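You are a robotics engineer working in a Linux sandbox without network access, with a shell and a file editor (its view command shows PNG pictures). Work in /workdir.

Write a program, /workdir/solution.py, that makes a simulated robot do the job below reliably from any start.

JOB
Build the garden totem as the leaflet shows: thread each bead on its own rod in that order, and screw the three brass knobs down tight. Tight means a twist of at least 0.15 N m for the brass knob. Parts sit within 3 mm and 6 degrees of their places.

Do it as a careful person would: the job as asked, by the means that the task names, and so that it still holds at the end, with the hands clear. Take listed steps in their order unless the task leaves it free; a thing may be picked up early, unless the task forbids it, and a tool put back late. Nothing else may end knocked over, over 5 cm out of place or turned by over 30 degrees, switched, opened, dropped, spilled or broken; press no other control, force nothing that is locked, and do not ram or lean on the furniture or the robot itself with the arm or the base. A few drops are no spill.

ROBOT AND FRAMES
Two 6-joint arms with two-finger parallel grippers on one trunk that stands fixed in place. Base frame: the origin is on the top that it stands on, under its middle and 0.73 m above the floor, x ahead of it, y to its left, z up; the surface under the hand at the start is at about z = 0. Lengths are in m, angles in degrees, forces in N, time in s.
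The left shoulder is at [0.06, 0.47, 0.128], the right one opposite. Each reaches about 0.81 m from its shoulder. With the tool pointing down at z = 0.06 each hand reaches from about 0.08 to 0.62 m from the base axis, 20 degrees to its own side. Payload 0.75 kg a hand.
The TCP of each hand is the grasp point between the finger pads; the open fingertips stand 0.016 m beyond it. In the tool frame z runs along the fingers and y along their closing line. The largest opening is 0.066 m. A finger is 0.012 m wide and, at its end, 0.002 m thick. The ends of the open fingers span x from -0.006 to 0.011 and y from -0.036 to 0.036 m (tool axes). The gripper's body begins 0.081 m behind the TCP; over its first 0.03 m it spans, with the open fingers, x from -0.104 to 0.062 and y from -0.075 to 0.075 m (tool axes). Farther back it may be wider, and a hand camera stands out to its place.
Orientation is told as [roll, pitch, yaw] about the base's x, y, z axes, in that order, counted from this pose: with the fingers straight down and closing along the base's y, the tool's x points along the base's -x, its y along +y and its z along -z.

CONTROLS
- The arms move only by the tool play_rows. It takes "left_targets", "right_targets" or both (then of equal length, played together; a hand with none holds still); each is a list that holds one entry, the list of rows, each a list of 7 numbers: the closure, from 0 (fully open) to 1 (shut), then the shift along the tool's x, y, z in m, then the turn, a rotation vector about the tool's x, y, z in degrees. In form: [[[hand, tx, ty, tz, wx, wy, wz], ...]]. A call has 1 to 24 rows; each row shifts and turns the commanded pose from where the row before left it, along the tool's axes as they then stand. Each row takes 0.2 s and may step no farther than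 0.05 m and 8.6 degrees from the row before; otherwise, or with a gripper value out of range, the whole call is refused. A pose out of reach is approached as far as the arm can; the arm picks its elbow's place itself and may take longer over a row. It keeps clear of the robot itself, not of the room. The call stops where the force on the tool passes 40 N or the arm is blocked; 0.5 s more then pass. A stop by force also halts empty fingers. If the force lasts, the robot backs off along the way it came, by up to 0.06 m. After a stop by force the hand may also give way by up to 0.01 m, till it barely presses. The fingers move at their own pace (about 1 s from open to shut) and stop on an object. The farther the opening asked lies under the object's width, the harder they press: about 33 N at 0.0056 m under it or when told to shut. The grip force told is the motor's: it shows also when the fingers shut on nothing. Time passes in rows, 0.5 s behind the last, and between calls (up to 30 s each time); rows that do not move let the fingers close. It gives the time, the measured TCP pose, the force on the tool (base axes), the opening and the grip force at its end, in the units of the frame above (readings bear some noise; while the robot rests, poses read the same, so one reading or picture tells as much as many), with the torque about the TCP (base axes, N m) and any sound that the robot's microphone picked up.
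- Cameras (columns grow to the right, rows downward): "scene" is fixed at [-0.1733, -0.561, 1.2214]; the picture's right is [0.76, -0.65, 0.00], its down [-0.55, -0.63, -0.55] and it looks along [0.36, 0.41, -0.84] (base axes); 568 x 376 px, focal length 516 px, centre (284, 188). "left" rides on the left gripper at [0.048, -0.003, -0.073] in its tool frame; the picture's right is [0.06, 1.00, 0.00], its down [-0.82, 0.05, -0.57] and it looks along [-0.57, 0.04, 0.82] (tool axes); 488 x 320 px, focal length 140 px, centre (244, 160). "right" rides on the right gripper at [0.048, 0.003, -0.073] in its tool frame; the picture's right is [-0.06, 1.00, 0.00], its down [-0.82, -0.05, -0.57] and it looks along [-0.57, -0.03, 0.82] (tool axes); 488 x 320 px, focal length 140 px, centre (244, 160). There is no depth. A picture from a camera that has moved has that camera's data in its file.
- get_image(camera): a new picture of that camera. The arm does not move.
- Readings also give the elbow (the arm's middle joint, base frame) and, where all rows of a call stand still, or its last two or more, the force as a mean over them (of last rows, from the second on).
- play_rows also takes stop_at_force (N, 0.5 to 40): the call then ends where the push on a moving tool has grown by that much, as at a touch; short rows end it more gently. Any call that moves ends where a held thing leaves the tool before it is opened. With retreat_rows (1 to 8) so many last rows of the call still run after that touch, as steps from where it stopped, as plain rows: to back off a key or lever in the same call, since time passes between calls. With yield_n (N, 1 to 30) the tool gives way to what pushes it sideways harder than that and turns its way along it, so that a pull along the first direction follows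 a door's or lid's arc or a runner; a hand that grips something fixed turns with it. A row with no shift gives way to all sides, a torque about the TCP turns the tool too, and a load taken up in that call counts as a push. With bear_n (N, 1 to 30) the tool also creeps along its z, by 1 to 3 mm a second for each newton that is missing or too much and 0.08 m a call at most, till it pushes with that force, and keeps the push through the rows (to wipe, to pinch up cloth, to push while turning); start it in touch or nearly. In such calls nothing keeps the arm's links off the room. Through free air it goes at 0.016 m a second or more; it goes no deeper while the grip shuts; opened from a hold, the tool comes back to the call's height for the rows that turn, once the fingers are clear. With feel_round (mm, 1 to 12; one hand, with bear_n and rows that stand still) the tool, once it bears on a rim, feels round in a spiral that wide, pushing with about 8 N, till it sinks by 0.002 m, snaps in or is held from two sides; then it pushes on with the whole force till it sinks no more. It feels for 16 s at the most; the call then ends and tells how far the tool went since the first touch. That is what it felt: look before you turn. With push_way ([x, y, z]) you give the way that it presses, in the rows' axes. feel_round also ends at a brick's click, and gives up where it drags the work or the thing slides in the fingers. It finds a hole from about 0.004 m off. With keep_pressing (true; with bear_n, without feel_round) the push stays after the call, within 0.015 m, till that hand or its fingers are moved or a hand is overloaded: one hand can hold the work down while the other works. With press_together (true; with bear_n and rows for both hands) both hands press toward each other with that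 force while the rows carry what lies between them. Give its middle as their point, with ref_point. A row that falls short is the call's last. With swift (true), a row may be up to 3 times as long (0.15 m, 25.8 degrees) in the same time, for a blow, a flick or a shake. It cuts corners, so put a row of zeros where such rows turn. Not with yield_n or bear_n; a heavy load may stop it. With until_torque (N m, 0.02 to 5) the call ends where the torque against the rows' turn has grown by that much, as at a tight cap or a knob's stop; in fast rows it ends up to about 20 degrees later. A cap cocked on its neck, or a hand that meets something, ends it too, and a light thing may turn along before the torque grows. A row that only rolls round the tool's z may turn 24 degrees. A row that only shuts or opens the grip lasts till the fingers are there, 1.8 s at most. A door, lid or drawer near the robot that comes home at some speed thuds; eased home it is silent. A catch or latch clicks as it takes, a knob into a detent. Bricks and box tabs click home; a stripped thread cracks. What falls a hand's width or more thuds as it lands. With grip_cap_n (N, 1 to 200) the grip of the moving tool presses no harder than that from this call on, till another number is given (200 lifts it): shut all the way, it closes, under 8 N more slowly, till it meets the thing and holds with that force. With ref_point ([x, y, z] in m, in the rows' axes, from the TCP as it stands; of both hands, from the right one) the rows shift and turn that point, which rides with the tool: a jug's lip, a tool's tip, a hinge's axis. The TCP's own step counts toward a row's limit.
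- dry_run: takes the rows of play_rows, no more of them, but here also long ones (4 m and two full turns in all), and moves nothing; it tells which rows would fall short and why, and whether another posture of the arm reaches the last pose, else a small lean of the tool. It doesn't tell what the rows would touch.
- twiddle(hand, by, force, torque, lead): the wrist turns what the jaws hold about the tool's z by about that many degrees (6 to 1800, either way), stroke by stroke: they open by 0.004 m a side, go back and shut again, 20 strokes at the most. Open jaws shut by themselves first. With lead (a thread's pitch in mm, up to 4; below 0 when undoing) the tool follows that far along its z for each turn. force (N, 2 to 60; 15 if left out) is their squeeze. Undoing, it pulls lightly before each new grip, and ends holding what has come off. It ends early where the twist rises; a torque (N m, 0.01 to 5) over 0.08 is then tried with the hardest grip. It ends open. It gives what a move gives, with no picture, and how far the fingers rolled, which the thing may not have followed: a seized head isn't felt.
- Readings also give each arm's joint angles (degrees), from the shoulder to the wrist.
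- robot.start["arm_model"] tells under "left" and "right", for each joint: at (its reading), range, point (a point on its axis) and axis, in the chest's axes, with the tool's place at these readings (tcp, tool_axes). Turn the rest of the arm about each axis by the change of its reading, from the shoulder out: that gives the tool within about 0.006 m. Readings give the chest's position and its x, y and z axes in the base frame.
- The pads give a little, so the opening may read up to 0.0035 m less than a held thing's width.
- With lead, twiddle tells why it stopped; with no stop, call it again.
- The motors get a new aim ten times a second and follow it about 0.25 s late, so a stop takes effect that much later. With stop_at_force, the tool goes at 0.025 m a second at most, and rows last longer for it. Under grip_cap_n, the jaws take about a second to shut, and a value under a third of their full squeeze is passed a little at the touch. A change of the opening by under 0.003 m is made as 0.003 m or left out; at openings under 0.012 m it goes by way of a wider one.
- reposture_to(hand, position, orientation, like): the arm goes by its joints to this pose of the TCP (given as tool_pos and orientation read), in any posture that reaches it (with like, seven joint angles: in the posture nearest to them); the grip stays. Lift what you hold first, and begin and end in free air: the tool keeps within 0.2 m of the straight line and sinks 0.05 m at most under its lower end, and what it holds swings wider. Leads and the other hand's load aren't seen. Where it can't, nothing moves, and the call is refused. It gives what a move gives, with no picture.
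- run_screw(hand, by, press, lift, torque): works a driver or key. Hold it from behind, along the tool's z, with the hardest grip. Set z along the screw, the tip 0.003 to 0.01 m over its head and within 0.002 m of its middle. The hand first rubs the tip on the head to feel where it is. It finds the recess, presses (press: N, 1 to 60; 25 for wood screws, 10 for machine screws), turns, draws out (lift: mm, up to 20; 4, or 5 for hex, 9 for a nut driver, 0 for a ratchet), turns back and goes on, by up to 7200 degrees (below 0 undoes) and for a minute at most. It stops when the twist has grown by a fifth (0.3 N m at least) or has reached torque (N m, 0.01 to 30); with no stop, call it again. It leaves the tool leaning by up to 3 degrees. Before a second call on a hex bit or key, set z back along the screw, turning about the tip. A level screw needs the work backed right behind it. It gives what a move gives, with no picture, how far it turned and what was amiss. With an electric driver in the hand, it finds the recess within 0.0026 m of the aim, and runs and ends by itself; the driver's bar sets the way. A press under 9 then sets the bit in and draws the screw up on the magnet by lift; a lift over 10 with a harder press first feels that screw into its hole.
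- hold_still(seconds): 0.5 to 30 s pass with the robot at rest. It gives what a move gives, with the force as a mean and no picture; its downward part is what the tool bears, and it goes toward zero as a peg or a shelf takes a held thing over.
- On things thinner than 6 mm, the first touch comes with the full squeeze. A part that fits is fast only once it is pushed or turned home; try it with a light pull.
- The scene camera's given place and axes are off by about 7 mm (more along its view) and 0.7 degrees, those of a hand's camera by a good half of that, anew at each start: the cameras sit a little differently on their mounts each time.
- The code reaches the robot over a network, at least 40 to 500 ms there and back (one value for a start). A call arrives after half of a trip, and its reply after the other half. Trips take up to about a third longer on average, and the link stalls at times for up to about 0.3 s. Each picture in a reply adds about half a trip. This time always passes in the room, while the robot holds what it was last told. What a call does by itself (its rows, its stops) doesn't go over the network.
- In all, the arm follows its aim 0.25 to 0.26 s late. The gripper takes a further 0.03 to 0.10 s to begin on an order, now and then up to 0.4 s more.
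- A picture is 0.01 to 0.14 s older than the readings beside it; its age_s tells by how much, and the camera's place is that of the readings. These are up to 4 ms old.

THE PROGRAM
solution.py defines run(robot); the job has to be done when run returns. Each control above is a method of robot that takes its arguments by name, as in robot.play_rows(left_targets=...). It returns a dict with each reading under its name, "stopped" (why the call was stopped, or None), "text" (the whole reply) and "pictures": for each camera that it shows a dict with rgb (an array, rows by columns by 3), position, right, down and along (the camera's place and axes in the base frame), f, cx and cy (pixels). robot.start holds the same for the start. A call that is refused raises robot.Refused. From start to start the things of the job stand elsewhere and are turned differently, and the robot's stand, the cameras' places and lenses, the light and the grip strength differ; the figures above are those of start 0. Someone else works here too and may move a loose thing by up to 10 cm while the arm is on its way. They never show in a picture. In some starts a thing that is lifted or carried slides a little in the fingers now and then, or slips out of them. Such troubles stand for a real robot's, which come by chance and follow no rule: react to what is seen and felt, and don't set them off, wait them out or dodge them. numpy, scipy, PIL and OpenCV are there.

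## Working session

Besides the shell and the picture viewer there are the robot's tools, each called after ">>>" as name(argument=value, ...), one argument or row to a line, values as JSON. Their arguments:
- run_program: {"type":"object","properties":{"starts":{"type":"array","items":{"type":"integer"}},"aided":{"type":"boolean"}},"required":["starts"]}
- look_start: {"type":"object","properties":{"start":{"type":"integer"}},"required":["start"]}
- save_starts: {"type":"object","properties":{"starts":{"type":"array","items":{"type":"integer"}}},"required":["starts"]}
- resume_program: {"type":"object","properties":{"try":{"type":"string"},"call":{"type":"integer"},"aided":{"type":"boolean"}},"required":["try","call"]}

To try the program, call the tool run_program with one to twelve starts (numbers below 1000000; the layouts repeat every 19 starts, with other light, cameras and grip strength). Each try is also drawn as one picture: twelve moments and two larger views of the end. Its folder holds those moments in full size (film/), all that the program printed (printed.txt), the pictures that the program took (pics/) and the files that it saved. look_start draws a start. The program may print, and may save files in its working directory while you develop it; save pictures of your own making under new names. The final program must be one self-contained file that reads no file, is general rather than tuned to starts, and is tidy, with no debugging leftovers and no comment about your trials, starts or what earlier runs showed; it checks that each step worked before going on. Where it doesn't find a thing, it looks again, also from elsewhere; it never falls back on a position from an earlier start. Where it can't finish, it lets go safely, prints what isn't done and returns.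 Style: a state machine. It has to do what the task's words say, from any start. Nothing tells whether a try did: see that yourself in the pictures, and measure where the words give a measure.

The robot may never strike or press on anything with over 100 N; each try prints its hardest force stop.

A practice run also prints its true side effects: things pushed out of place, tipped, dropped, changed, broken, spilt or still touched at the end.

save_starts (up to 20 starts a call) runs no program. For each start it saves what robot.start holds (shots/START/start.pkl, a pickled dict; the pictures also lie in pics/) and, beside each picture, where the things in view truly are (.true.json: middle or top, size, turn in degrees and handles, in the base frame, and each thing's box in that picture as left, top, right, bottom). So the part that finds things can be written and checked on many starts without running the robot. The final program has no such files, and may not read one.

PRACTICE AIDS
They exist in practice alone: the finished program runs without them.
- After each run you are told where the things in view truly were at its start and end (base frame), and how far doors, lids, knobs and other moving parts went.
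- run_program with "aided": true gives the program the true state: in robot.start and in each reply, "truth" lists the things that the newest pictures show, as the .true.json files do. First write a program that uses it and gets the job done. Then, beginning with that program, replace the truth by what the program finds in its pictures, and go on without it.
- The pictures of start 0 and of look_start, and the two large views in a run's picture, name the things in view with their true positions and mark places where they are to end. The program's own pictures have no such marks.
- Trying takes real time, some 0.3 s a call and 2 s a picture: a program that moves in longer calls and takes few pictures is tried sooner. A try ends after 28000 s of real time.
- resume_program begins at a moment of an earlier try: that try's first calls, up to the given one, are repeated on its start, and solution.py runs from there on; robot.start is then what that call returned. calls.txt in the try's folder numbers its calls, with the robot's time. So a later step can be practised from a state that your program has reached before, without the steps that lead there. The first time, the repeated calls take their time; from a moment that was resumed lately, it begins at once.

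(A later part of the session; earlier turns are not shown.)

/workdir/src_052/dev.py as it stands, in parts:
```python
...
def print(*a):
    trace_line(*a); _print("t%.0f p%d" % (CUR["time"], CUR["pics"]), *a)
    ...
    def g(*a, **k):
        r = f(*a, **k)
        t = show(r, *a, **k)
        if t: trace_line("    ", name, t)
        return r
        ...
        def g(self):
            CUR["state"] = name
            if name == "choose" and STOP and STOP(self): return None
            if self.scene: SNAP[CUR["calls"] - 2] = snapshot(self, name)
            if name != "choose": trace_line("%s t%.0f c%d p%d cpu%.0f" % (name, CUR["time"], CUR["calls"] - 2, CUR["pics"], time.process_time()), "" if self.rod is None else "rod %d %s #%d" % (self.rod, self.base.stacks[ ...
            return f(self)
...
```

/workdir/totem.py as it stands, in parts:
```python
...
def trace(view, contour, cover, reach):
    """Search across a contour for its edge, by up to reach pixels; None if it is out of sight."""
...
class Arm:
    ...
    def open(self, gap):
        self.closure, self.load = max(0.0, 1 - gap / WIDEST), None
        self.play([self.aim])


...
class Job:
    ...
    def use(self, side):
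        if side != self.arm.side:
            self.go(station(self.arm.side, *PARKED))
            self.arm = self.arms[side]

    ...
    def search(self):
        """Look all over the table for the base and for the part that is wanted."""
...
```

View /workdir/o.png

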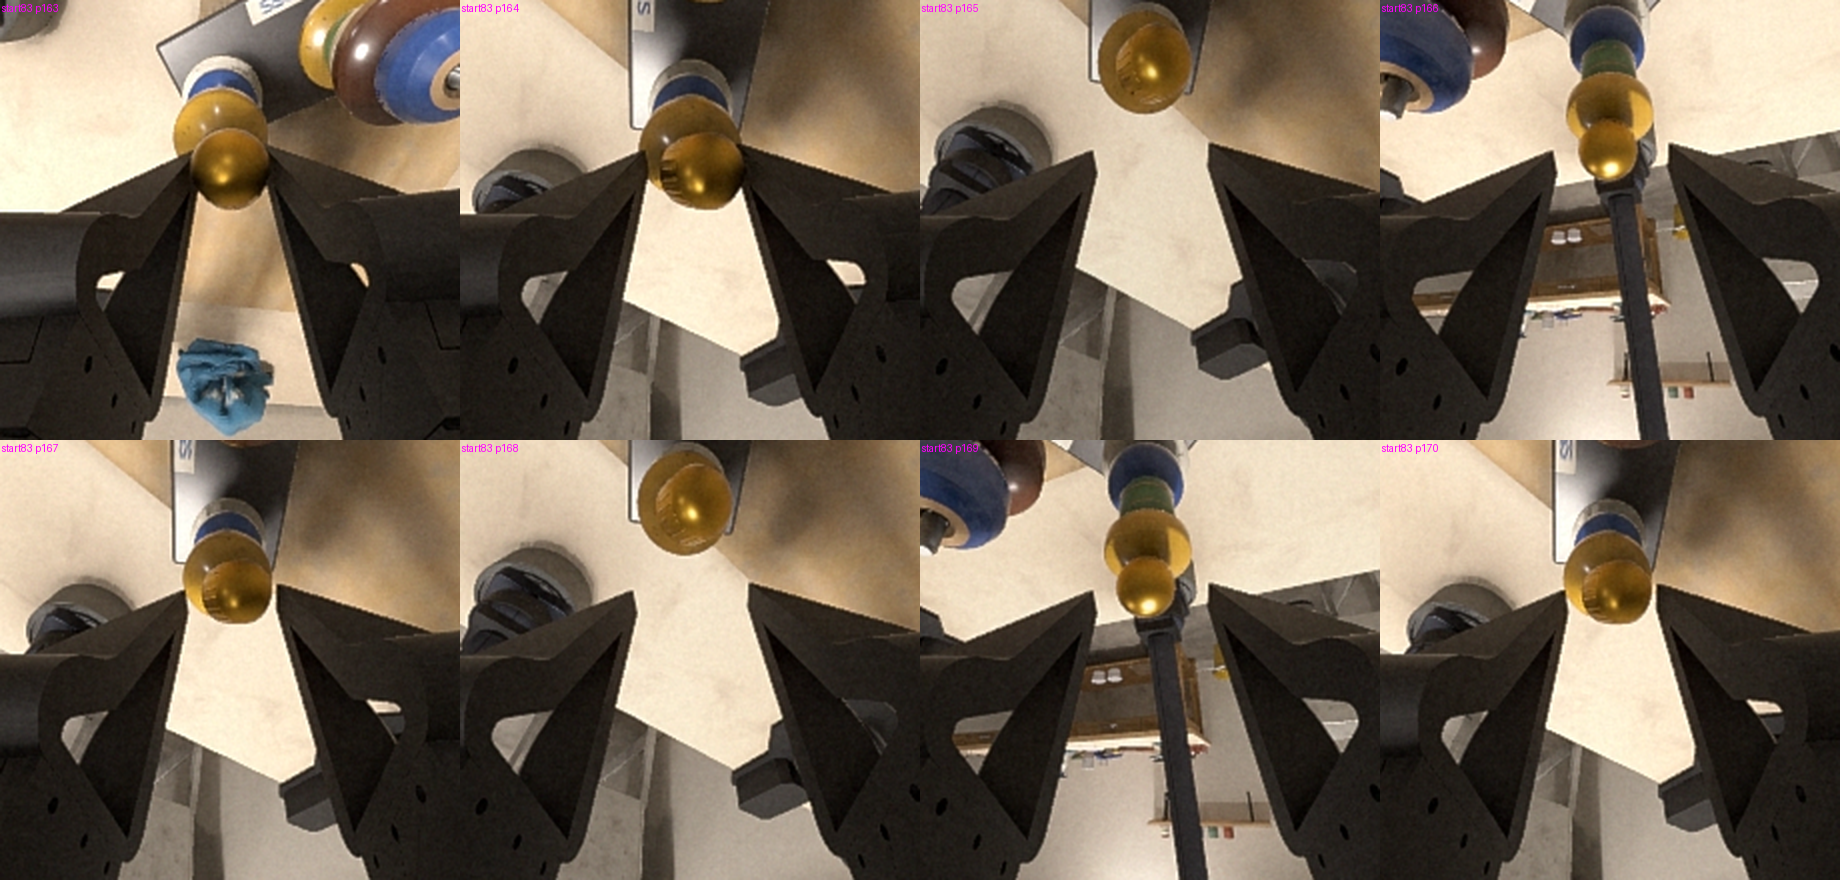

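```bash
cd /workdir; cat runs/052_start*/printed.txt runs/051_start*/printed.txt | grep -v "END\|sank and bears" | sed 's/^t[0-9]* p[0-9]* *//; s/! [0-9.]* //; s/row [0-9]* (.* hand)//' | cut -c1-110 | sort | uniq -c | sort -rn | head -30; grep -h END runs/052_start*/printed.txt; grep -n "does not get tight" -B32 runs/052_start85/trace.txt | grep -v "move\|centre" | cut -c1-120 | tail -30
```

```text
     30 regrip: the knob does not show on its rod
     30 catch_thread: the knob has not caught the thread
     21 [] stopped in : the held thing left the tool; the commanded pose is now the measured one
     20 approach: there is no way to grasp the part
     16 grasp: stopped in : the held thing left the tool; the commanded pose is now the measured one
      8 shift_base: the base cannot be pulled within reach
      6 ['heard: thud'] None
      3 Not done: rod 2 from the left lacks all from the brass knob on.
      2 regrip: the knob does not get tight
      2 aim: stopped in : the held thing left the tool; the commanded pose is now the measured one
      2 ['heard: thud, thud'] None
      2 ['heard: thud'] stopped in : the held thing left the tool; the commanded pose is now the measured one
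      1 thread: the bead does not go on the rod
      1 regrip: the knob is not in the hand as it should be
      1 regrip: stopped in : the held thing left the tool; the commanded pose is now the measured one
      1 put_down: stopped in : the held thing left the tool; the commanded pose is now the measured one
      1 probe: the knob does not go on the rod
      1 inspect: the part is not in the hand as it should be
      1 grasp: stopped in : the force on the tool passed its limit at 58 N (the readings are from after the stop); the
      1 examine: there is no clear way
      1 catch_thread: stopped in : the held thing left the tool; the commanded pose is now the measured one
      1 [] stopped in : the force on the tool passed its limit at 58 N (the readings are from after the
      1 ['heard: thud, thud, thud'] None
      1 Not done: rod 3 from the left lacks all from the green barrel on.
      1 Not done: rod 3 from the left lacks all from the brass knob on.
      1 Not done: rod 3 from the left has a knob that is not known to be tight.
      1 Not done: rod 1 from the left lacks all from the brown tapered on.
      1 Not done: rod 1 from the left lacks all from the brass knob on.
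t3637 p660 END t3637 c1819 p660 cpu269 {2} [5, 6, 6] grip 33.7
t1841 p154 END t1841 c810 p154 cpu52 {0, 1, 2} [6, 7, 6] grip 33.5
t1651 p142 END t1651 c782 p142 cpu44 {0, 1, 2} [6, 7, 6] grip 33.9
t2642 p267 END t2642 c1236 p267 cpu95 {0, 1, 2} [6, 7, 6] grip 31.6
t2394 p242 END t2394 c1132 p242 cpu97 {0, 2} [6, 6, 6] grip 33.6
t1612 p151 END t1612 c789 p151 cpu55 {0, 1, 2} [6, 7, 6] grip 33.8
t2279 p196 END t2279 c1046 p196 cpu65 {0, 1, 2} [6, 7, 6] grip 24.7
t2403 p241 END t2403 c1112 p241 cpu90 {0, 1} [6, 7, 6] grip 25.8
t2073 p157 END t2073 c845 p157 cpu49 {0, 1, 2} [6, 7, 6] grip 33.5
t2714 p231 END t2714 c1511 p231 cpu82 {0, 1, 2} [6, 7, 6] grip 20.8
t2240 p242 END t2240 c1138 p242 cpu106 {0, 1} [6, 7, 5] grip 32.6
t2002 p199 END t2002 c1031 p199 cpu75 {1, 2} [2, 7, 6] grip 23.9
1239-     roll 298 -> -145 twist -0.19 gap 24.5
1240-regrip t2574 c1396 p221 cpu81 rod 1 brass knob #7
1241-     topmost 0.53 [-0.9 2.8 -0.1]
1243-tighten t2581 c1402 p222 cpu81 rod 1 brass knob #7
1244-     roll 5 -> -36 twist 0.14 gap 24.1
1245-     roll 5 -> -31 twist 0.17 gap 24.5
1246-     roll 5 -> -27 twist 0.14 gap 24.5
1247-     roll 5 -> -21 twist 0.15 gap 24.5
1248-     roll 5 -> -16 twist 0.12 gap 24.5
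1249-     roll 5 -> -12 twist 0.18 gap 24.5
1250-regrip t2588 c1409 p222 cpu81 rod 1 brass knob #7
1251-     topmost 0.55 [ 1.7 0. -0. ]
1253-tighten t2590 c1412 p223 cpu81 rod 1 brass knob #7
1254-     roll 5 -> 20 twist 0.13 gap 24.5
1255-     roll 5 -> 25 twist 0.18 gap 24.1
1256-     roll 5 -> 29 twist 0.19 gap 24.1
1257-     roll 5 -> 35 twist 0.15 gap 24.1
1258-     roll 5 -> 39 twist 0.15 gap 24.5
1259-     roll 5 -> 44 twist 0.16 gap 24.5
1260-regrip t2597 c1419 p223 cpu81 rod 1 brass knob #7
1261-     topmost 0.46 [-1.8 -3. -0.1]
1263-tighten t2606 c1425 p224 cpu81 rod 1 brass knob #7
1264-     roll 5 -> -146 twist 0.12 gap 24.1
1265-     roll 5 -> -141 twist 0.22 gap 24.1
1266-     roll 5 -> -136 twist 0.16 gap 23.8
1267-     roll 5 -> -131 twist 0.08 gap 23.1
1268-     roll 5 -> -125 twist 0.09 gap 22.1
1269-     roll 5 -> -120 twist -0.02 gap 19.0
1270-regrip t2612 c1432 p224 cpu81 rod 1 brass knob #7
1271:regrip: the knob does not get tight
```

```bash
cd /workdir; cat > h4.py <<'EOF'
import glob,re,numpy as np
def blocks(f):
    B=[]
    for l in open(f).read().split('\n'):
        if re.match(r'^[a-z_]+ t\d',l): B.append([l])
        elif B: B[-1].append(l)
    return B
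if __name__=='__main__':
  for f in sorted(glob.glob('runs/05[12]_start*/trace.txt')):
    B=blocks(f); txt=open(f).read(); g=re.findall(r'grip ([\d.]+)\n',txt)
    idle=[];out={}
    for b in B:
        tw=[float(x) for x in re.findall(r'twist (-?[\d.]+)',' '.join(b))]
        if b[0].startswith('screw') and not any('torque grew' in l for l in b): idle+=tw
        if b[0].startswith('tighten') and len(tw)==6: out.setdefault(b[0].split()[6],[]).append("%.0f"%(np.mean(tw[2:])*100))
    print(f.split('/')[1][4:],g[-1:],'idle %.0f'%(100*np.median(idle)) if idle else '',' | '.join('r'+k+': '+' '.join(v) for k,v in out.items()))
EOF
python h4.py | cut -c1-260; grep -h "held thing left" -B3 runs/05[12]_start*/trace.txt | grep "^grasp t\|^aim t\|^put_down t" | awk '{print $1,$8,$9}' | sort | uniq -c; grep -c "held thing left the tool; the commanded pose is now the m" runs/05[12]_start*/printed.txt | grep -v ":0"
```

```text
start57 ['33.6'] idle 4 r0: 22 | r1: 20
start63 ['20.8'] idle 2 r0: 8 16 25 | r2: 15 14 20 | r1: 11 18 16 17 12 15 16 13 -2 20
start66 ['33.9'] idle 3 r0: 2 27 | r2: 22
start67 ['30.8'] idle 3 r0: 17 24 | r2: 21 | r1: 17 26
start68 ['26.0'] idle 4 r0: 17 19 18 18 12 19 16 18 13 20 | r2: 22 | r1: 16 20 22
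start69 ['22.7'] idle 2 r0: 21 | r2: 16 18 19 | r1: 15 18 19
start70 ['28.6'] idle 2 r0: 22 | r2: 16 22 | r1: 15 22
start71 ['33.8'] idle 3 r0: 22 | r2: 15 25 | r1: 17 24
start72 ['33.7'] idle 3 r0: 24 | r2: 21 | r1: 18 24
start73 ['33.6'] idle 4 r0: 6 22 | r2: 22 | r1: 13 19 25
start74 ['28.9'] idle 3 r0: 24 | r2: 22 | r1: 18 28
start75 ['33.8'] idle 4 r0: 12 28 | r2: 26 | r1: 15 26
start76 ['33.7'] idle 2 r2: 21
start77 ['33.5'] idle 3 r0: 20 | r2: 22 | r1: 22
start78 ['33.9'] idle 4 r0: 22 | r2: 23 | r1: 16 28
start79 ['31.6'] idle 5 r0: 3 20 | r2: 19 24 | r1: 17 24
start80 ['33.6'] idle 2 r0: 2 8 4 26 | r2: 22
start81 ['33.8'] idle 3 r0: 26 | r2: 27 | r1: 24
start82 ['24.7'] idle 4 r0: 19 20 30 | r2: 13 17 19 | r1: 17 17 19
start83 ['25.8'] idle 4 r0: 21 | r1: 20 20 26
start84 ['33.5'] idle 4 r0: 20 | r2: 15 22 | r1: 21
start85 ['20.8'] idle 3 r0: 14 20 16 15 8 17 14 14 19 16 18 11 4 18 12 10 14 18 11 10 21 | r2: 16 17 23 | r1: 17 10 12 17 18 11 18 16 17 5 15 16 8 17 14 10 17 23
start86 ['32.6'] idle 3 r0: 2 24 | r1: 22
start87 ['23.9'] idle 4 r2: 14 12 18 16 16 16 18 18 15 17 18 18 16 22 | r1: 16 18 20
      1 aim blue disc
      1 aim brass knob
      1 grasp blue barrel
      1 grasp blue disc
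      2 grasp blue round
      2 grasp blue tapered
      2 grasp brass knob
      1 grasp brown disc
      1 grasp brown tapered
      2 grasp white disc
      1 grasp white tapered
      1 grasp yellow disc
      2 grasp yellow tapered
      1 put_down brass knob
runs/051_start57/printed.txt:6
runs/051_start63/printed.txt:1
runs/051_start67/printed.txt:8
runs/051_start68/printed.txt:2
runs/051_start70/printed.txt:2
runs/051_start71/printed.txt:4
runs/051_start72/printed.txt:4
runs/051_start73/printed.txt:2
runs/051_start75/printed.txt:2
runs/052_start79/printed.txt:4
runs/052_start80/printed.txt:2
runs/052_start82/printed.txt:2
runs/052_start84/printed.txt:2
runs/052_start85/printed.txt:1
runs/052_start86/printed.txt:2
```

```bash
cd /workdir; ls runs | tr '\n' ' ' | cut -c1-1500; echo; grep -l "twiddle" runs/*/solution.py; grep -l "until_torque" runs/0[0-2]*/solution.py | tr '\n' ' '; for f in $(grep -l "twiddle" runs/*/solution.py); do d=$(dirname $f); echo == $d; grep -i "twid\|twist\|torque" $d/printed.txt | cut -c1-330 | head -14; done | head -80
```

```text
002_start3 003_start3 004_start3 005_start3 006_start3 007_start3 008_start19 008_start20 008_start21 008_start22 009_start19 009_start23 009_start24 009_start25 009_start26 009_start27 009_start28 009_start29 009_start30 009_start31 009_start32 009_start33 010_start34 010_start35 010_start36 010_start37 011_start3 012_start19 012_start27 012_start36 013_start3 014_start3 015_start3 016_start3 017_start3 018_start3 019_start26 020_start26 021_start27 022_start3 023_start0 023_start1 023_start3 024_start11 024_start7 025_start11 025_start7 026_start11 026_start7 027_start1 027_start7 028_start1 029_start1 030_start7 031_start39 031_start45 032_start39 033_start39 034_start39 035_start39 036_start40 036_start41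 037_start46 037_start64 038_start46 039_start46 040_start46 041_start46 042_start46 043_start46 044_start46 045_start46 046_start61 047_start62 048_start3 049_start3 050_start3 051_start57 051_start63 051_start66 051_start67 051_start68 051_start69 051_start70 051_start71 051_start72 051_start73 051_start74 051_start75 052_start76 052_start77 052_start78 052_start79 052_start80 052_start81 052_start82 052_start83 052_start84 052_start85 052_start86 052_start87 053_start76 053_start80 053_start84 053_start86 

runs/011_start3/solution.py
runs/018_start3/solution.py
runs/015_start3/solution.py runs/022_start3/solution.py runs/023_start0/solution.py runs/023_start1/solution.py runs/023_start3/solution.py runs/024_start11/solution.py runs/024_start7/solution.py runs/025_start11/solution.py runs/025_start7/solution.py runs/026_start11/solution.py runs/026_start7/solution.py runs/027_start1/solution.py runs/027_start7/solution.py runs/028_start1/solution.py runs/029_start1/solution.py == runs/011_start3
== runs/018_start3
start 130.5 [ 0.3126 -0.0629  0.1648] q6 -123.0 gap 0.022 13.4 F [-0.4, 0.5, -0.1] T [-0.01, 0.05, -0.15] stopped in row 3 (right hand): the torque grew by the amount asked; the commanded pose is now the measured one ['stopped in row 3 (right hand): the torque grew by the amount asked; the commanded pose is now the me']
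```

```bash
cd /workdir; for d in 011 014 015 016 017 018 019 020; do for p in runs/${d}_*; do echo == $p; cut -c1-260 $p/printed.txt | tail -22; done; done | cut -c1-230 | head -150
```

```text
== runs/011_start3
right cmd [ 0.3099 -0.0641  0.2078] err mm [  0.9   2.2 -21.7] deg [-2.4  1.5  0.3] F [4.1, 5.9, 1.4] gap 0.0245 12.4 t 47.4 None []
   tline err [ 0.6  0.5 -7.3] [-0.04 -0.63 -0.39  0.16  0.36 -0.07]
   settle 0 [-0.04 -0.63 -0.39  0.16  0.36 -0.07] [-0.6 -0.4  7.3]
right cmd [ 0.3105 -0.0638  0.2194] err mm [  0.9   0.6 -26.9] deg [-3.   1.5 -0.3] F [0.5, -0.4, -2.7] gap 0.0245 12.8 t 48.5 None []
   settle 1 [ 0.13  0.08 -0.29  0.1   0.27 -0.  ] [-1.2  0.9  0.9]
right cmd [ 0.309  -0.0591  0.2015] err mm [ 0.7 -2.4 -6.4] deg [-0.9  0.3  0.1] F [-3.0, -4.9, -3.1] gap 0.0245 12.3 t 49.6 None []
     truth [('totem', 0.31, 0.015, 0.101, -90.0, 0), ('brass', 0.517, 0.011, 0.012, 160.0, 125)]
right cmd [ 0.309  -0.0591  0.2015] err mm [  2.7   1.4 -18.2] deg [-0.1 -0.1  0. ] F [4.3, 6.0, 11.9] gap 0.0245 12.1 t 52.3 None []
     truth [('totem', 0.31, 0.015, 0.101, -90.0, 0), ('brass', 0.517, 0.011, 0.012, 160.0, 125)]
[ 0.3125 -0.0603  0.1849]
right cmd [ 0.309  -0.0591  0.2015] err mm [ 0.4 -0.8  1.8] deg [  -0.3    2.3 -171.6] F [-1.2, -0.4, -0.3] gap 0.0 25.5 t 120.5 the grip shut on nothing ['fingers rolled: 151.0', 'strokes: 3', 'stopped: the grip shut on nothing']
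     truth [('totem', 0.311, 0.014, 0.101, -90.0, 0), ('brass', 0.517, 0.011, 0.012, 160.0, 125)]
[ 0.3102 -0.0626  0.2049] [0.09, -0.03, 0.02]
right cmd [ 0.309  -0.0591  0.2015] err mm [ 0.5 -0.9  1.9] deg [  -0.3    2.3 -171.7] F [0.4, -0.6, -1.2] gap 0.0 26.3 t 123.1 the jaws are shut, and hold nothing ['fingers rolled: 0.0', 'strokes: 0', 'stopped: the jaws are shut,
     truth [('totem', 0.311, 0.014, 0.101, -90.0, 0), ('brass', 0.517, 0.011, 0.012, 160.0, 125)]
[ 0.3103 -0.0627  0.205 ] [0.04, -0.02, 0.0]
right cmd [ 0.309  -0.0591  0.2015] err mm [ 0.6 -0.9  1.9] deg [  -0.3    2.3 -171.7] F [-1.0, -0.3, -1.4] gap 0.0 25.6 t 125.6 the jaws are shut, and hold nothing ['fingers rolled: 0.0', 'strokes: 0', 'stopped: the jaws are shut
     truth [('totem', 0.311, 0.014, 0.101, -90.0, 0), ('brass', 0.517, 0.011, 0.012, 160.0, 125)]
[ 0.3104 -0.0627  0.205 ] [0.05, -0.02, -0.01]
right cmd [ 0.309  -0.0591  0.2015] err mm [ 0.6 -1.   1.9] deg [  -0.3    2.3 -171.7] F [-0.1, -1.3, -0.5] gap 0.0 25.8 t 128.2 the jaws are shut, and hold nothing ['fingers rolled: 0.0', 'strokes: 0', 'stopped: the jaws are shut
     truth [('totem', 0.311, 0.014, 0.101, -90.0, 0), ('brass', 0.517, 0.011, 0.012, 160.0, 125)]
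[ 0.3104 -0.0628  0.205 ] [0.05, -0.01, -0.04]
== runs/014_start3
== runs/015_start3
start 52.3 [ 0.3124 -0.0605  0.1849] q6 3.0 gap 0.0245 12.4 F [3.9, 6.1, 10.5] T [-0.13, 0.09, 0.01] None []
turn 54.8 [ 0.3149 -0.0677  0.1825] q6 149.0 gap 0.0245 12.3 F [-1.4, -7.3, 5.9] T [-0.18, -0.02, 0.05] None []
turn 64.7 [ 0.313  -0.0645  0.1788] q6 148.0 gap 0.0245 16.6 F [-1.7, -4.7, 0.7] T [0.05, 0.02, 0.05] None []
turn 74.3 [ 0.313  -0.0627  0.1774] q6 149.0 gap 0.0245 13.0 F [1.4, -0.5, 1.9] T [-0.09, 0.14, 0.01] None []
turn 84.1 [ 0.3124 -0.0633  0.1745] q6 149.0 gap 0.0241 12.3 F [0.5, -1.2, 2.0] T [0.08, -0.04, 0.05] None []
turn 93.7 [ 0.3123 -0.0628  0.172 ] q6 148.0 gap 0.0245 12.0 F [2.0, 0.1, 0.4] T [-0.06, 0.07, 0.03] None []
turn 103.0 [ 0.3126 -0.0637  0.1714] q6 148.0 gap 0.0245 12.6 F [-0.8, -5.1, 0.8] T [0.04, -0.05, 0.04] None []
turn 112.1 [ 0.3126 -0.063   0.17  ] q6 148.0 gap 0.0245 12.6 F [0.0, -2.1, 0.3] T [0.05, 0.03, 0.01] None []
turn 122.4 [ 0.3123 -0.0628  0.1672] q6 149.0 gap 0.0227 12.9 F [1.3, -0.3, 0.3] T [-0.02, 0.03, 0.1] None []
turn 129.9 [ 0.3111 -0.0629  0.1667] q6 -122.0 gap 0.0223 13.9 F [-1.7, -2.1, 0.3] T [0.09, -0.03, -0.12] stopped in row 3 (right hand): the torque grew by the amount asked; the commanded pose is now the measured one ['stopped in 
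== runs/016_start3
turn 137.1 [ 0.3128 -0.063   0.1645] q6 -113.0 gap 0.0216 31.9 F [0.1, -0.2, 0.4] T [-0.07, 0.04, 0.22] None []
[(0.312, 0.017, 0.101, -89.0)]
turn 138.0 [ 0.3129 -0.063   0.1644] q6 -111.0 gap 0.0216 31.5 F [1.3, -0.1, 1.1] T [-0.12, 0.03, 0.2] None []
[(0.312, 0.017, 0.101, -89.0)]
turn 138.9 [ 0.313  -0.0631  0.1643] q6 -109.0 gap 0.0216 31.4 F [2.0, 0.7, 0.9] T [-0.15, 0.04, 0.2] None []
[(0.312, 0.017, 0.101, -89.0)]
turn 139.8 [ 0.3132 -0.0634  0.1643] q6 -107.0 gap 0.0216 31.3 F [-1.0, -2.4, 1.1] T [0.06, 0.01, 0.26] None []
[(0.312, 0.017, 0.101, -89.0)]
turn 140.8 [ 0.3132 -0.0634  0.1643] q6 -105.0 gap 0.0212 30.8 F [-0.2, -1.1, -0.6] T [-0.07, 0.02, 0.21] None []
[(0.312, 0.017, 0.101, -89.0)]
turn 141.7 [ 0.3135 -0.0636  0.1642] q6 -100.0 gap 0.0212 30.8 F [0.0, -0.6, -0.1] T [-0.11, -0.01, 0.26] None []
[(0.312, 0.017, 0.101, -89.0)]
turn 142.6 [ 0.3131 -0.0636  0.1641] q6 -95.0 gap 0.0212 30.4 F [-2.1, -2.3, 0.1] T [0.11, -0.12, 0.25] None []
[(0.312, 0.017, 0.101, -89.0)]
turn 143.6 [ 0.3134 -0.0638  0.1639] q6 -90.0 gap 0.0212 30.2 F [-1.5, -2.9, -0.6] T [0.04, -0.05, 0.28] None []
[(0.312, 0.017, 0.101, -89.0)]
turn 144.5 [ 0.3134 -0.0642  0.1632] q6 -85.0 gap 0.0212 30.4 F [1.3, 1.7, 4.2] T [-0.17, 0.12, 0.28] None []
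[(0.312, 0.017, 0.101, -89.0)]
turn 145.4 [ 0.313  -0.0641  0.1633] q6 -80.0 gap 0.0212 30.4 F [-1.4, -4.6, -0.4] T [0.1, -0.05, 0.33] None []
[(0.312, 0.018, 0.101, -90.0)]
turn 146.3 [ 0.3133 -0.0644  0.1632] q6 -75.0 gap 0.0212 30.8 F [-0.6, -2.7, 0.8] T [0.06, 0.0, 0.24] None []
[(0.312, 0.018, 0.101, -90.0)]
== runs/017_start3
turn 152.7 [ 0.3124 -0.064   0.1743] q6 -95.0 gap 0.0238 33.1 F [-1.2, -1.1, -2.3] T [0.24, -0.12, 0.23] None []
     [('to', 0.312, 0.017, 0.101, -90.0)] 16
turn 154.7 [ 0.3125 -0.0641  0.1743] q6 -85.0 gap 0.0238 32.9 F [-1.4, -1.2, -0.6] T [0.13, -0.14, 0.25] None []
     [('to', 0.312, 0.017, 0.101, -90.0)] 16
turn 156.7 [ 0.314  -0.0676  0.1743] q6 -64.0 gap 0.023 33.0 F [0.1, -3.4, 0.4] T [-0.05, -0.07, 0.15] None []
     [('to', 0.312, 0.018, 0.101, -90.0)] 16
turn 158.8 [ 0.3147 -0.068   0.1744] q6 -44.0 gap 0.0209 33.0 F [-0.2, -2.9, 0.1] T [-0.1, -0.02, 0.15] None []
     [('to', 0.314, 0.022, 0.101, -90.0)] 16
turn 160.8 [ 0.3154 -0.0688  0.1743] q6 -48.0 gap 0.0202 33.4 F [1.4, -3.0, 0.5] T [-0.11, 0.03, 0.01] None []
     [('to', 0.313, 0.022, 0.101, -90.0)] 16
turn 162.9 [ 0.317 -0.071  0.175] q6 -53.0 gap 0.0108 32.7 F [0.1, -4.8, 0.2] T [-0.08, -0.01, -0.02] None []
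     [('to', 0.312, 0.025, 0.101, -91.0)] 16
turn 164.8 [ 0.319  -0.0713  0.1759] q6 -58.0 gap 0.0 23.2 F [-0.9, -0.5, 0.4] T [0.06, -0.11, -0.01] stopped in row 3 (right hand): the held thing left the tool; the commanded pose is now the measured one ['stopped in row 3 (righ
     [('to', 0.312, 0.026, 0.101, -92.0)] 16
turn 166.8 [ 0.3187 -0.0719  0.1763] q6 -68.0 gap 0.0 24.0 F [-3.5, -4.7, -2.4] T [0.06, -0.06, -0.02] None []
     [('to', 0.312, 0.026, 0.101, -92.0)] 16
turn 168.8 [ 0.3213 -0.0717  0.1764] q6 -88.0 gap 0.0 23.5 F [1.3, 0.2, -0.3] T [0.1, -0.03, -0.05] None []
     [('to', 0.312, 0.026, 0.101, -92.0)] 16
turn 170.8 [ 0.3221 -0.0725  0.1766] q6 -108.0 gap 0.0 23.5 F [1.2, -1.0, -0.1] T [0.08, -0.04, -0.02] None []
     [('to', 0.312, 0.026, 0.101, -92.0)] 16
turn 172.9 [ 0.3215 -0.0718  0.1765] q6 -128.0 gap 0.0 23.5 F [0.9, -0.4, 0.4] T [0.02, -0.05, -0.03] None []
     [('to', 0.312, 0.026, 0.101, -92.0)] 16
== runs/018_start3
start 130.5 [ 0.3126 -0.0629  0.1648] q6 -123.0 gap 0.022 13.4 F [-0.4, 0.5, -0.1] T [-0.01, 0.05, -0.15] stopped in row 3 (right hand): the torque grew by the amount asked; the commanded pose is now the measured one ['stopped in 
   tline err [ 1.1 -0.2 -3.3] [ 0.1  -0.16 -0.36  0.06  0.44  0.08]
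(-123.8, -0.2, 0.0241) (-125.0, -0.21, 0.0241) (-125.8, -0.17, 0.0241) (-126.9, -0.21, 0.0241) (-129.7, -0.16, 0.0241) (-133.1, -0.15, 0.0238) (-136.1, -0.17, 0.0238) (-139.4, -0.08, 0.0238) (-142.2, -0.08, 0.0238) (-140.3, 0.08, 
(-107.1, -0.1, 0.0238) (-107.6, -0.19, 0.0238) (-108.7, -0.21, 0.0238) (-109.9, -0.21, 0.0238) (-112.6, -0.19, 0.0238) (-115.9, -0.19, 0.0238) (-118.6, -0.14, 0.0238) (-122.1, -0.14, 0.0238) (-124.9, -0.14, 0.0238) (-128.0, -0.1, 
tw 250.5 [ 0.3121 -0.0765  0.1687] q6 3.0 gap 0.0 25.9 F [1.3, -0.5, 3.4] T [-0.04, 0.02, -0.03] the grip shut on nothing ['fingers rolled: 126.0', 'strokes: 2', 'stopped: the grip shut on nothing']
== runs/019_start26
0.01 0.1 160 25 0  B . . . . .
0.01 0.19 80 0 0  B B B B B .
0.01 0.19 80 0 90  B B B B B .
0.01 0.19 80 0 -90  B B B B B .
0.01 0.19 80 0 170  B B B B B .
0.01 0.19 80 30 0  B B B B B .
0.01 0.19 120 30 0  B B . . . .
0.01 0.19 160 25 0  B . . . . .
-0.03 0.1 80 0 0  B B B B B .
-0.03 0.1 80 0 90  B B B B B .
-0.03 0.1 80 0 -90  B B B B B .
-0.03 0.1 80 0 170  B B B B B .
-0.03 0.1 80 30 0  B B B B . .
-0.03 0.1 120 30 0  B . . . . .
-0.03 0.1 160 25 0  . . . . . .
-0.03 0.19 80 0 0  B B B B B .
-0.03 0.19 80 0 90  B B B B B .
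-0.03 0.19 80 0 -90  B B B B B .
-0.03 0.19 80 0 170  B B B B B .
-0.03 0.19 80 30 0  B B B B . .
-0.03 0.19 120 30 0  B . . . . .
-0.03 0.19 160 25 0  . . . . . .
== runs/020_start26
0.03 [(0.175, ''), (0.178, ''), (0.178, ''), (0.178, '')]
-0.03 [(0.163, ''), (0.163, ''), (0.163, ''), (0.166, '')]
-0.08 [(0.151, ''), (0.151, ''), (0.151, ''), (0.151, '')]
-0.14 [(0.136, ''), (0.136, ''), (0.139, ''), (0.136, '')]
-0.2 [(0.121, ''), (0.121, ''), (0.124, ''), (0.124, '')]
-0.26 [(0.106, ''), (0.106, ''), (0.109, ''), (0.109, '')]
-0.32 [(0.094, ''), (0.094, ''), (0.094, ''), (0.226, '')]
```

```bash
cd /workdir; cat > h5.py <<'EOF'
from h4 import *
def vec(l): return [float(x) for x in re.search(r'\[(.*?)\]',l).group(1).split()]
import matplotlib; matplotlib.use('Agg')
EOF
cat > h5.py <<'EOF'
from h4 import *
def vec(l): return [float(x) for x in re.search(r'\[(.*?)\]',l).group(1).split()]
rows=[]
for f in sorted(glob.glob('runs/05[12]_start*/trace.txt')):
    B=blocks(f); g=re.findall(r'grip ([\d.]+)\n',open(f).read())
    if not g: continue
    for i,b in enumerate(B):
        tw=[float(x) for x in re.findall(r'twist (-?[\d.]+)',' '.join(b))]; gp=[float(x) for x in re.findall(r'gap (-?[\d.]+)',' '.join(b))]
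        if b[0].startswith('tighten') and len(tw)==6:
            c=[vec(l) for l in B[i-1] if 'centre' in l][-1]
            first=B[i-2][0].startswith('screw')
            rows.append([float(g[-1]),c[2],first,*tw,np.mean(gp[:3]),gp[-1]])
R=np.array(rows); np.set_printoptions(precision=3,suppress=True,linewidth=170)
for lo,hi in((20,22),(22,25),(25,30),(30,35)):
    m=(R[:,0]>lo)&(R[:,0]<=hi)&(R[:,3:9].max(1)>0.1)
    print(lo,hi,m.sum(),'median by step',np.median(R[m,3:9],0),'sd of diffs',np.std(np.diff(R[m,4:7],axis=1))/1.41)
    for zl,zh in((-9,-1.5),(-1.5,0),(0,1.5),(1.5,9)):
        k=m&(R[:,1]>zl)&(R[:,1]<=zh)
        if k.sum(): print('   z',zl,zh,k.sum(),'med steps2-4 %.3f'%np.median(R[k,4:7].mean(1)),'gap %.1f'%np.median(R[k,9]))
EOF
python h5.py; grep -n "gripper_force" -r runs/052_start85/calls.txt | head -3; head -c 1500 runs/052_start85/calls.txt
```

```text
20 22 57 median by step [0.15 0.16 0.16 0.16 0.15 0.15] sd of diffs 0.03988771975977414
   z -9 -1.5 12 med steps2-4 0.157 gap 24.2
   z -1.5 0 11 med steps2-4 0.157 gap 24.1
   z 0 1.5 25 med steps2-4 0.160 gap 24.1
   z 1.5 9 9 med steps2-4 0.150 gap 24.3
22 25 33 median by step [0.15 0.17 0.2  0.17 0.16 0.17] sd of diffs 0.0370834447295228
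   z -9 -1.5 10 med steps2-4 0.182 gap 24.2
   z -1.5 0 9 med steps2-4 0.187 gap 24.3
   z 0 1.5 8 med steps2-4 0.180 gap 24.2
   z 1.5 9 6 med steps2-4 0.173 gap 24.3
25 30 27 median by step [0.16 0.18 0.18 0.21 0.2  0.2 ] sd of diffs 0.03197078451552529
   z -9 -1.5 6 med steps2-4 0.207 gap 24.2
   z -1.5 0 6 med steps2-4 0.180 gap 24.2
   z 0 1.5 10 med steps2-4 0.180 gap 24.2
   z 1.5 9 5 med steps2-4 0.217 gap 24.2
30 35 53 median by step [0.16 0.17 0.2  0.21 0.23 0.24] sd of diffs 0.02735626431503548
   z -9 -1.5 10 med steps2-4 0.198 gap 24.0
   z -1.5 0 14 med steps2-4 0.208 gap 24.1
   z 0 1.5 18 med steps2-4 0.193 gap 24.1
   z 1.5 9 11 med steps2-4 0.183 gap 24.1
1 0.8 s reposture_to
2 4.2 s play_rows
3 5.1 s reposture_to
4 10.7 s play_rows
5 13.4 s play_rows
6 13.6 s get_image
7 16.4 s play_rows
8 16.6 s get_image
9 19.5 s play_rows
10 19.7 s get_image
11 22.3 s play_rows
12 22.6 s get_image
13 25.8 s play_rows
14 25.9 s get_image
15 29.1 s play_rows
16 29.3 s get_image
17 32.3 s play_rows
18 32.5 s get_image
19 36.3 s play_rows
20 36.5 s get_image
21 40.3 s play_rows
22 40.5 s get_image
23 46.1 s play_rows
24 47.4 s play_rows
25 47.6 s get_image
26 51.2 s play_rows
27 54.0 s play_rows
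28 54.2 s get_image
29 57.0 s play_rows
30 57.2 s get_image
31 60.2 s play_rows
32 60.4 s get_image
33 62.9 s play_rows
34 63.1 s get_image
35 66.3 s play_rows
36 66.5 s get_image
37 69.7 s play_rows
38 69.9 s get_image
39 72.8 s play_rows
40 73.0 s get_image
41 76.8 s play_rows
42 77.0 s get_image
43 80.8 s play_rows
44 81.0 s get_image
45 86.5 s play_rows
46 87.8 s play_rows
47 88.0 s get_image
48 91.6 s play_rows
49 103.2 s play_rows
50 106.1 s play_rows
51 107.0 s play_rows
52 107.2 s get_image
53 111.8 s play_rows
54 113.1 s play_rows
55 114.6 s play_rows
56 117.5 s play_rows
57 117.7 s get_image
58 122.1 s play_rows
59 122.2 s get_image
60 124.5 s play_rows
61 126.7 s play_rows
62 129.9 s play_rows
63 134.0 s play_rows
64 135.1 s play_rows
65 139.1 s play_rows
66 142.7 s play_rows
67 142.8 s get_image
68 147.9 s play_rows
69 149.0 s play_rows
70 149.2 s get_image
71 153.8 s play_rows
72 155.7 s play_rows
73 158.6 s play_rows
74 158.8 s get_image
```

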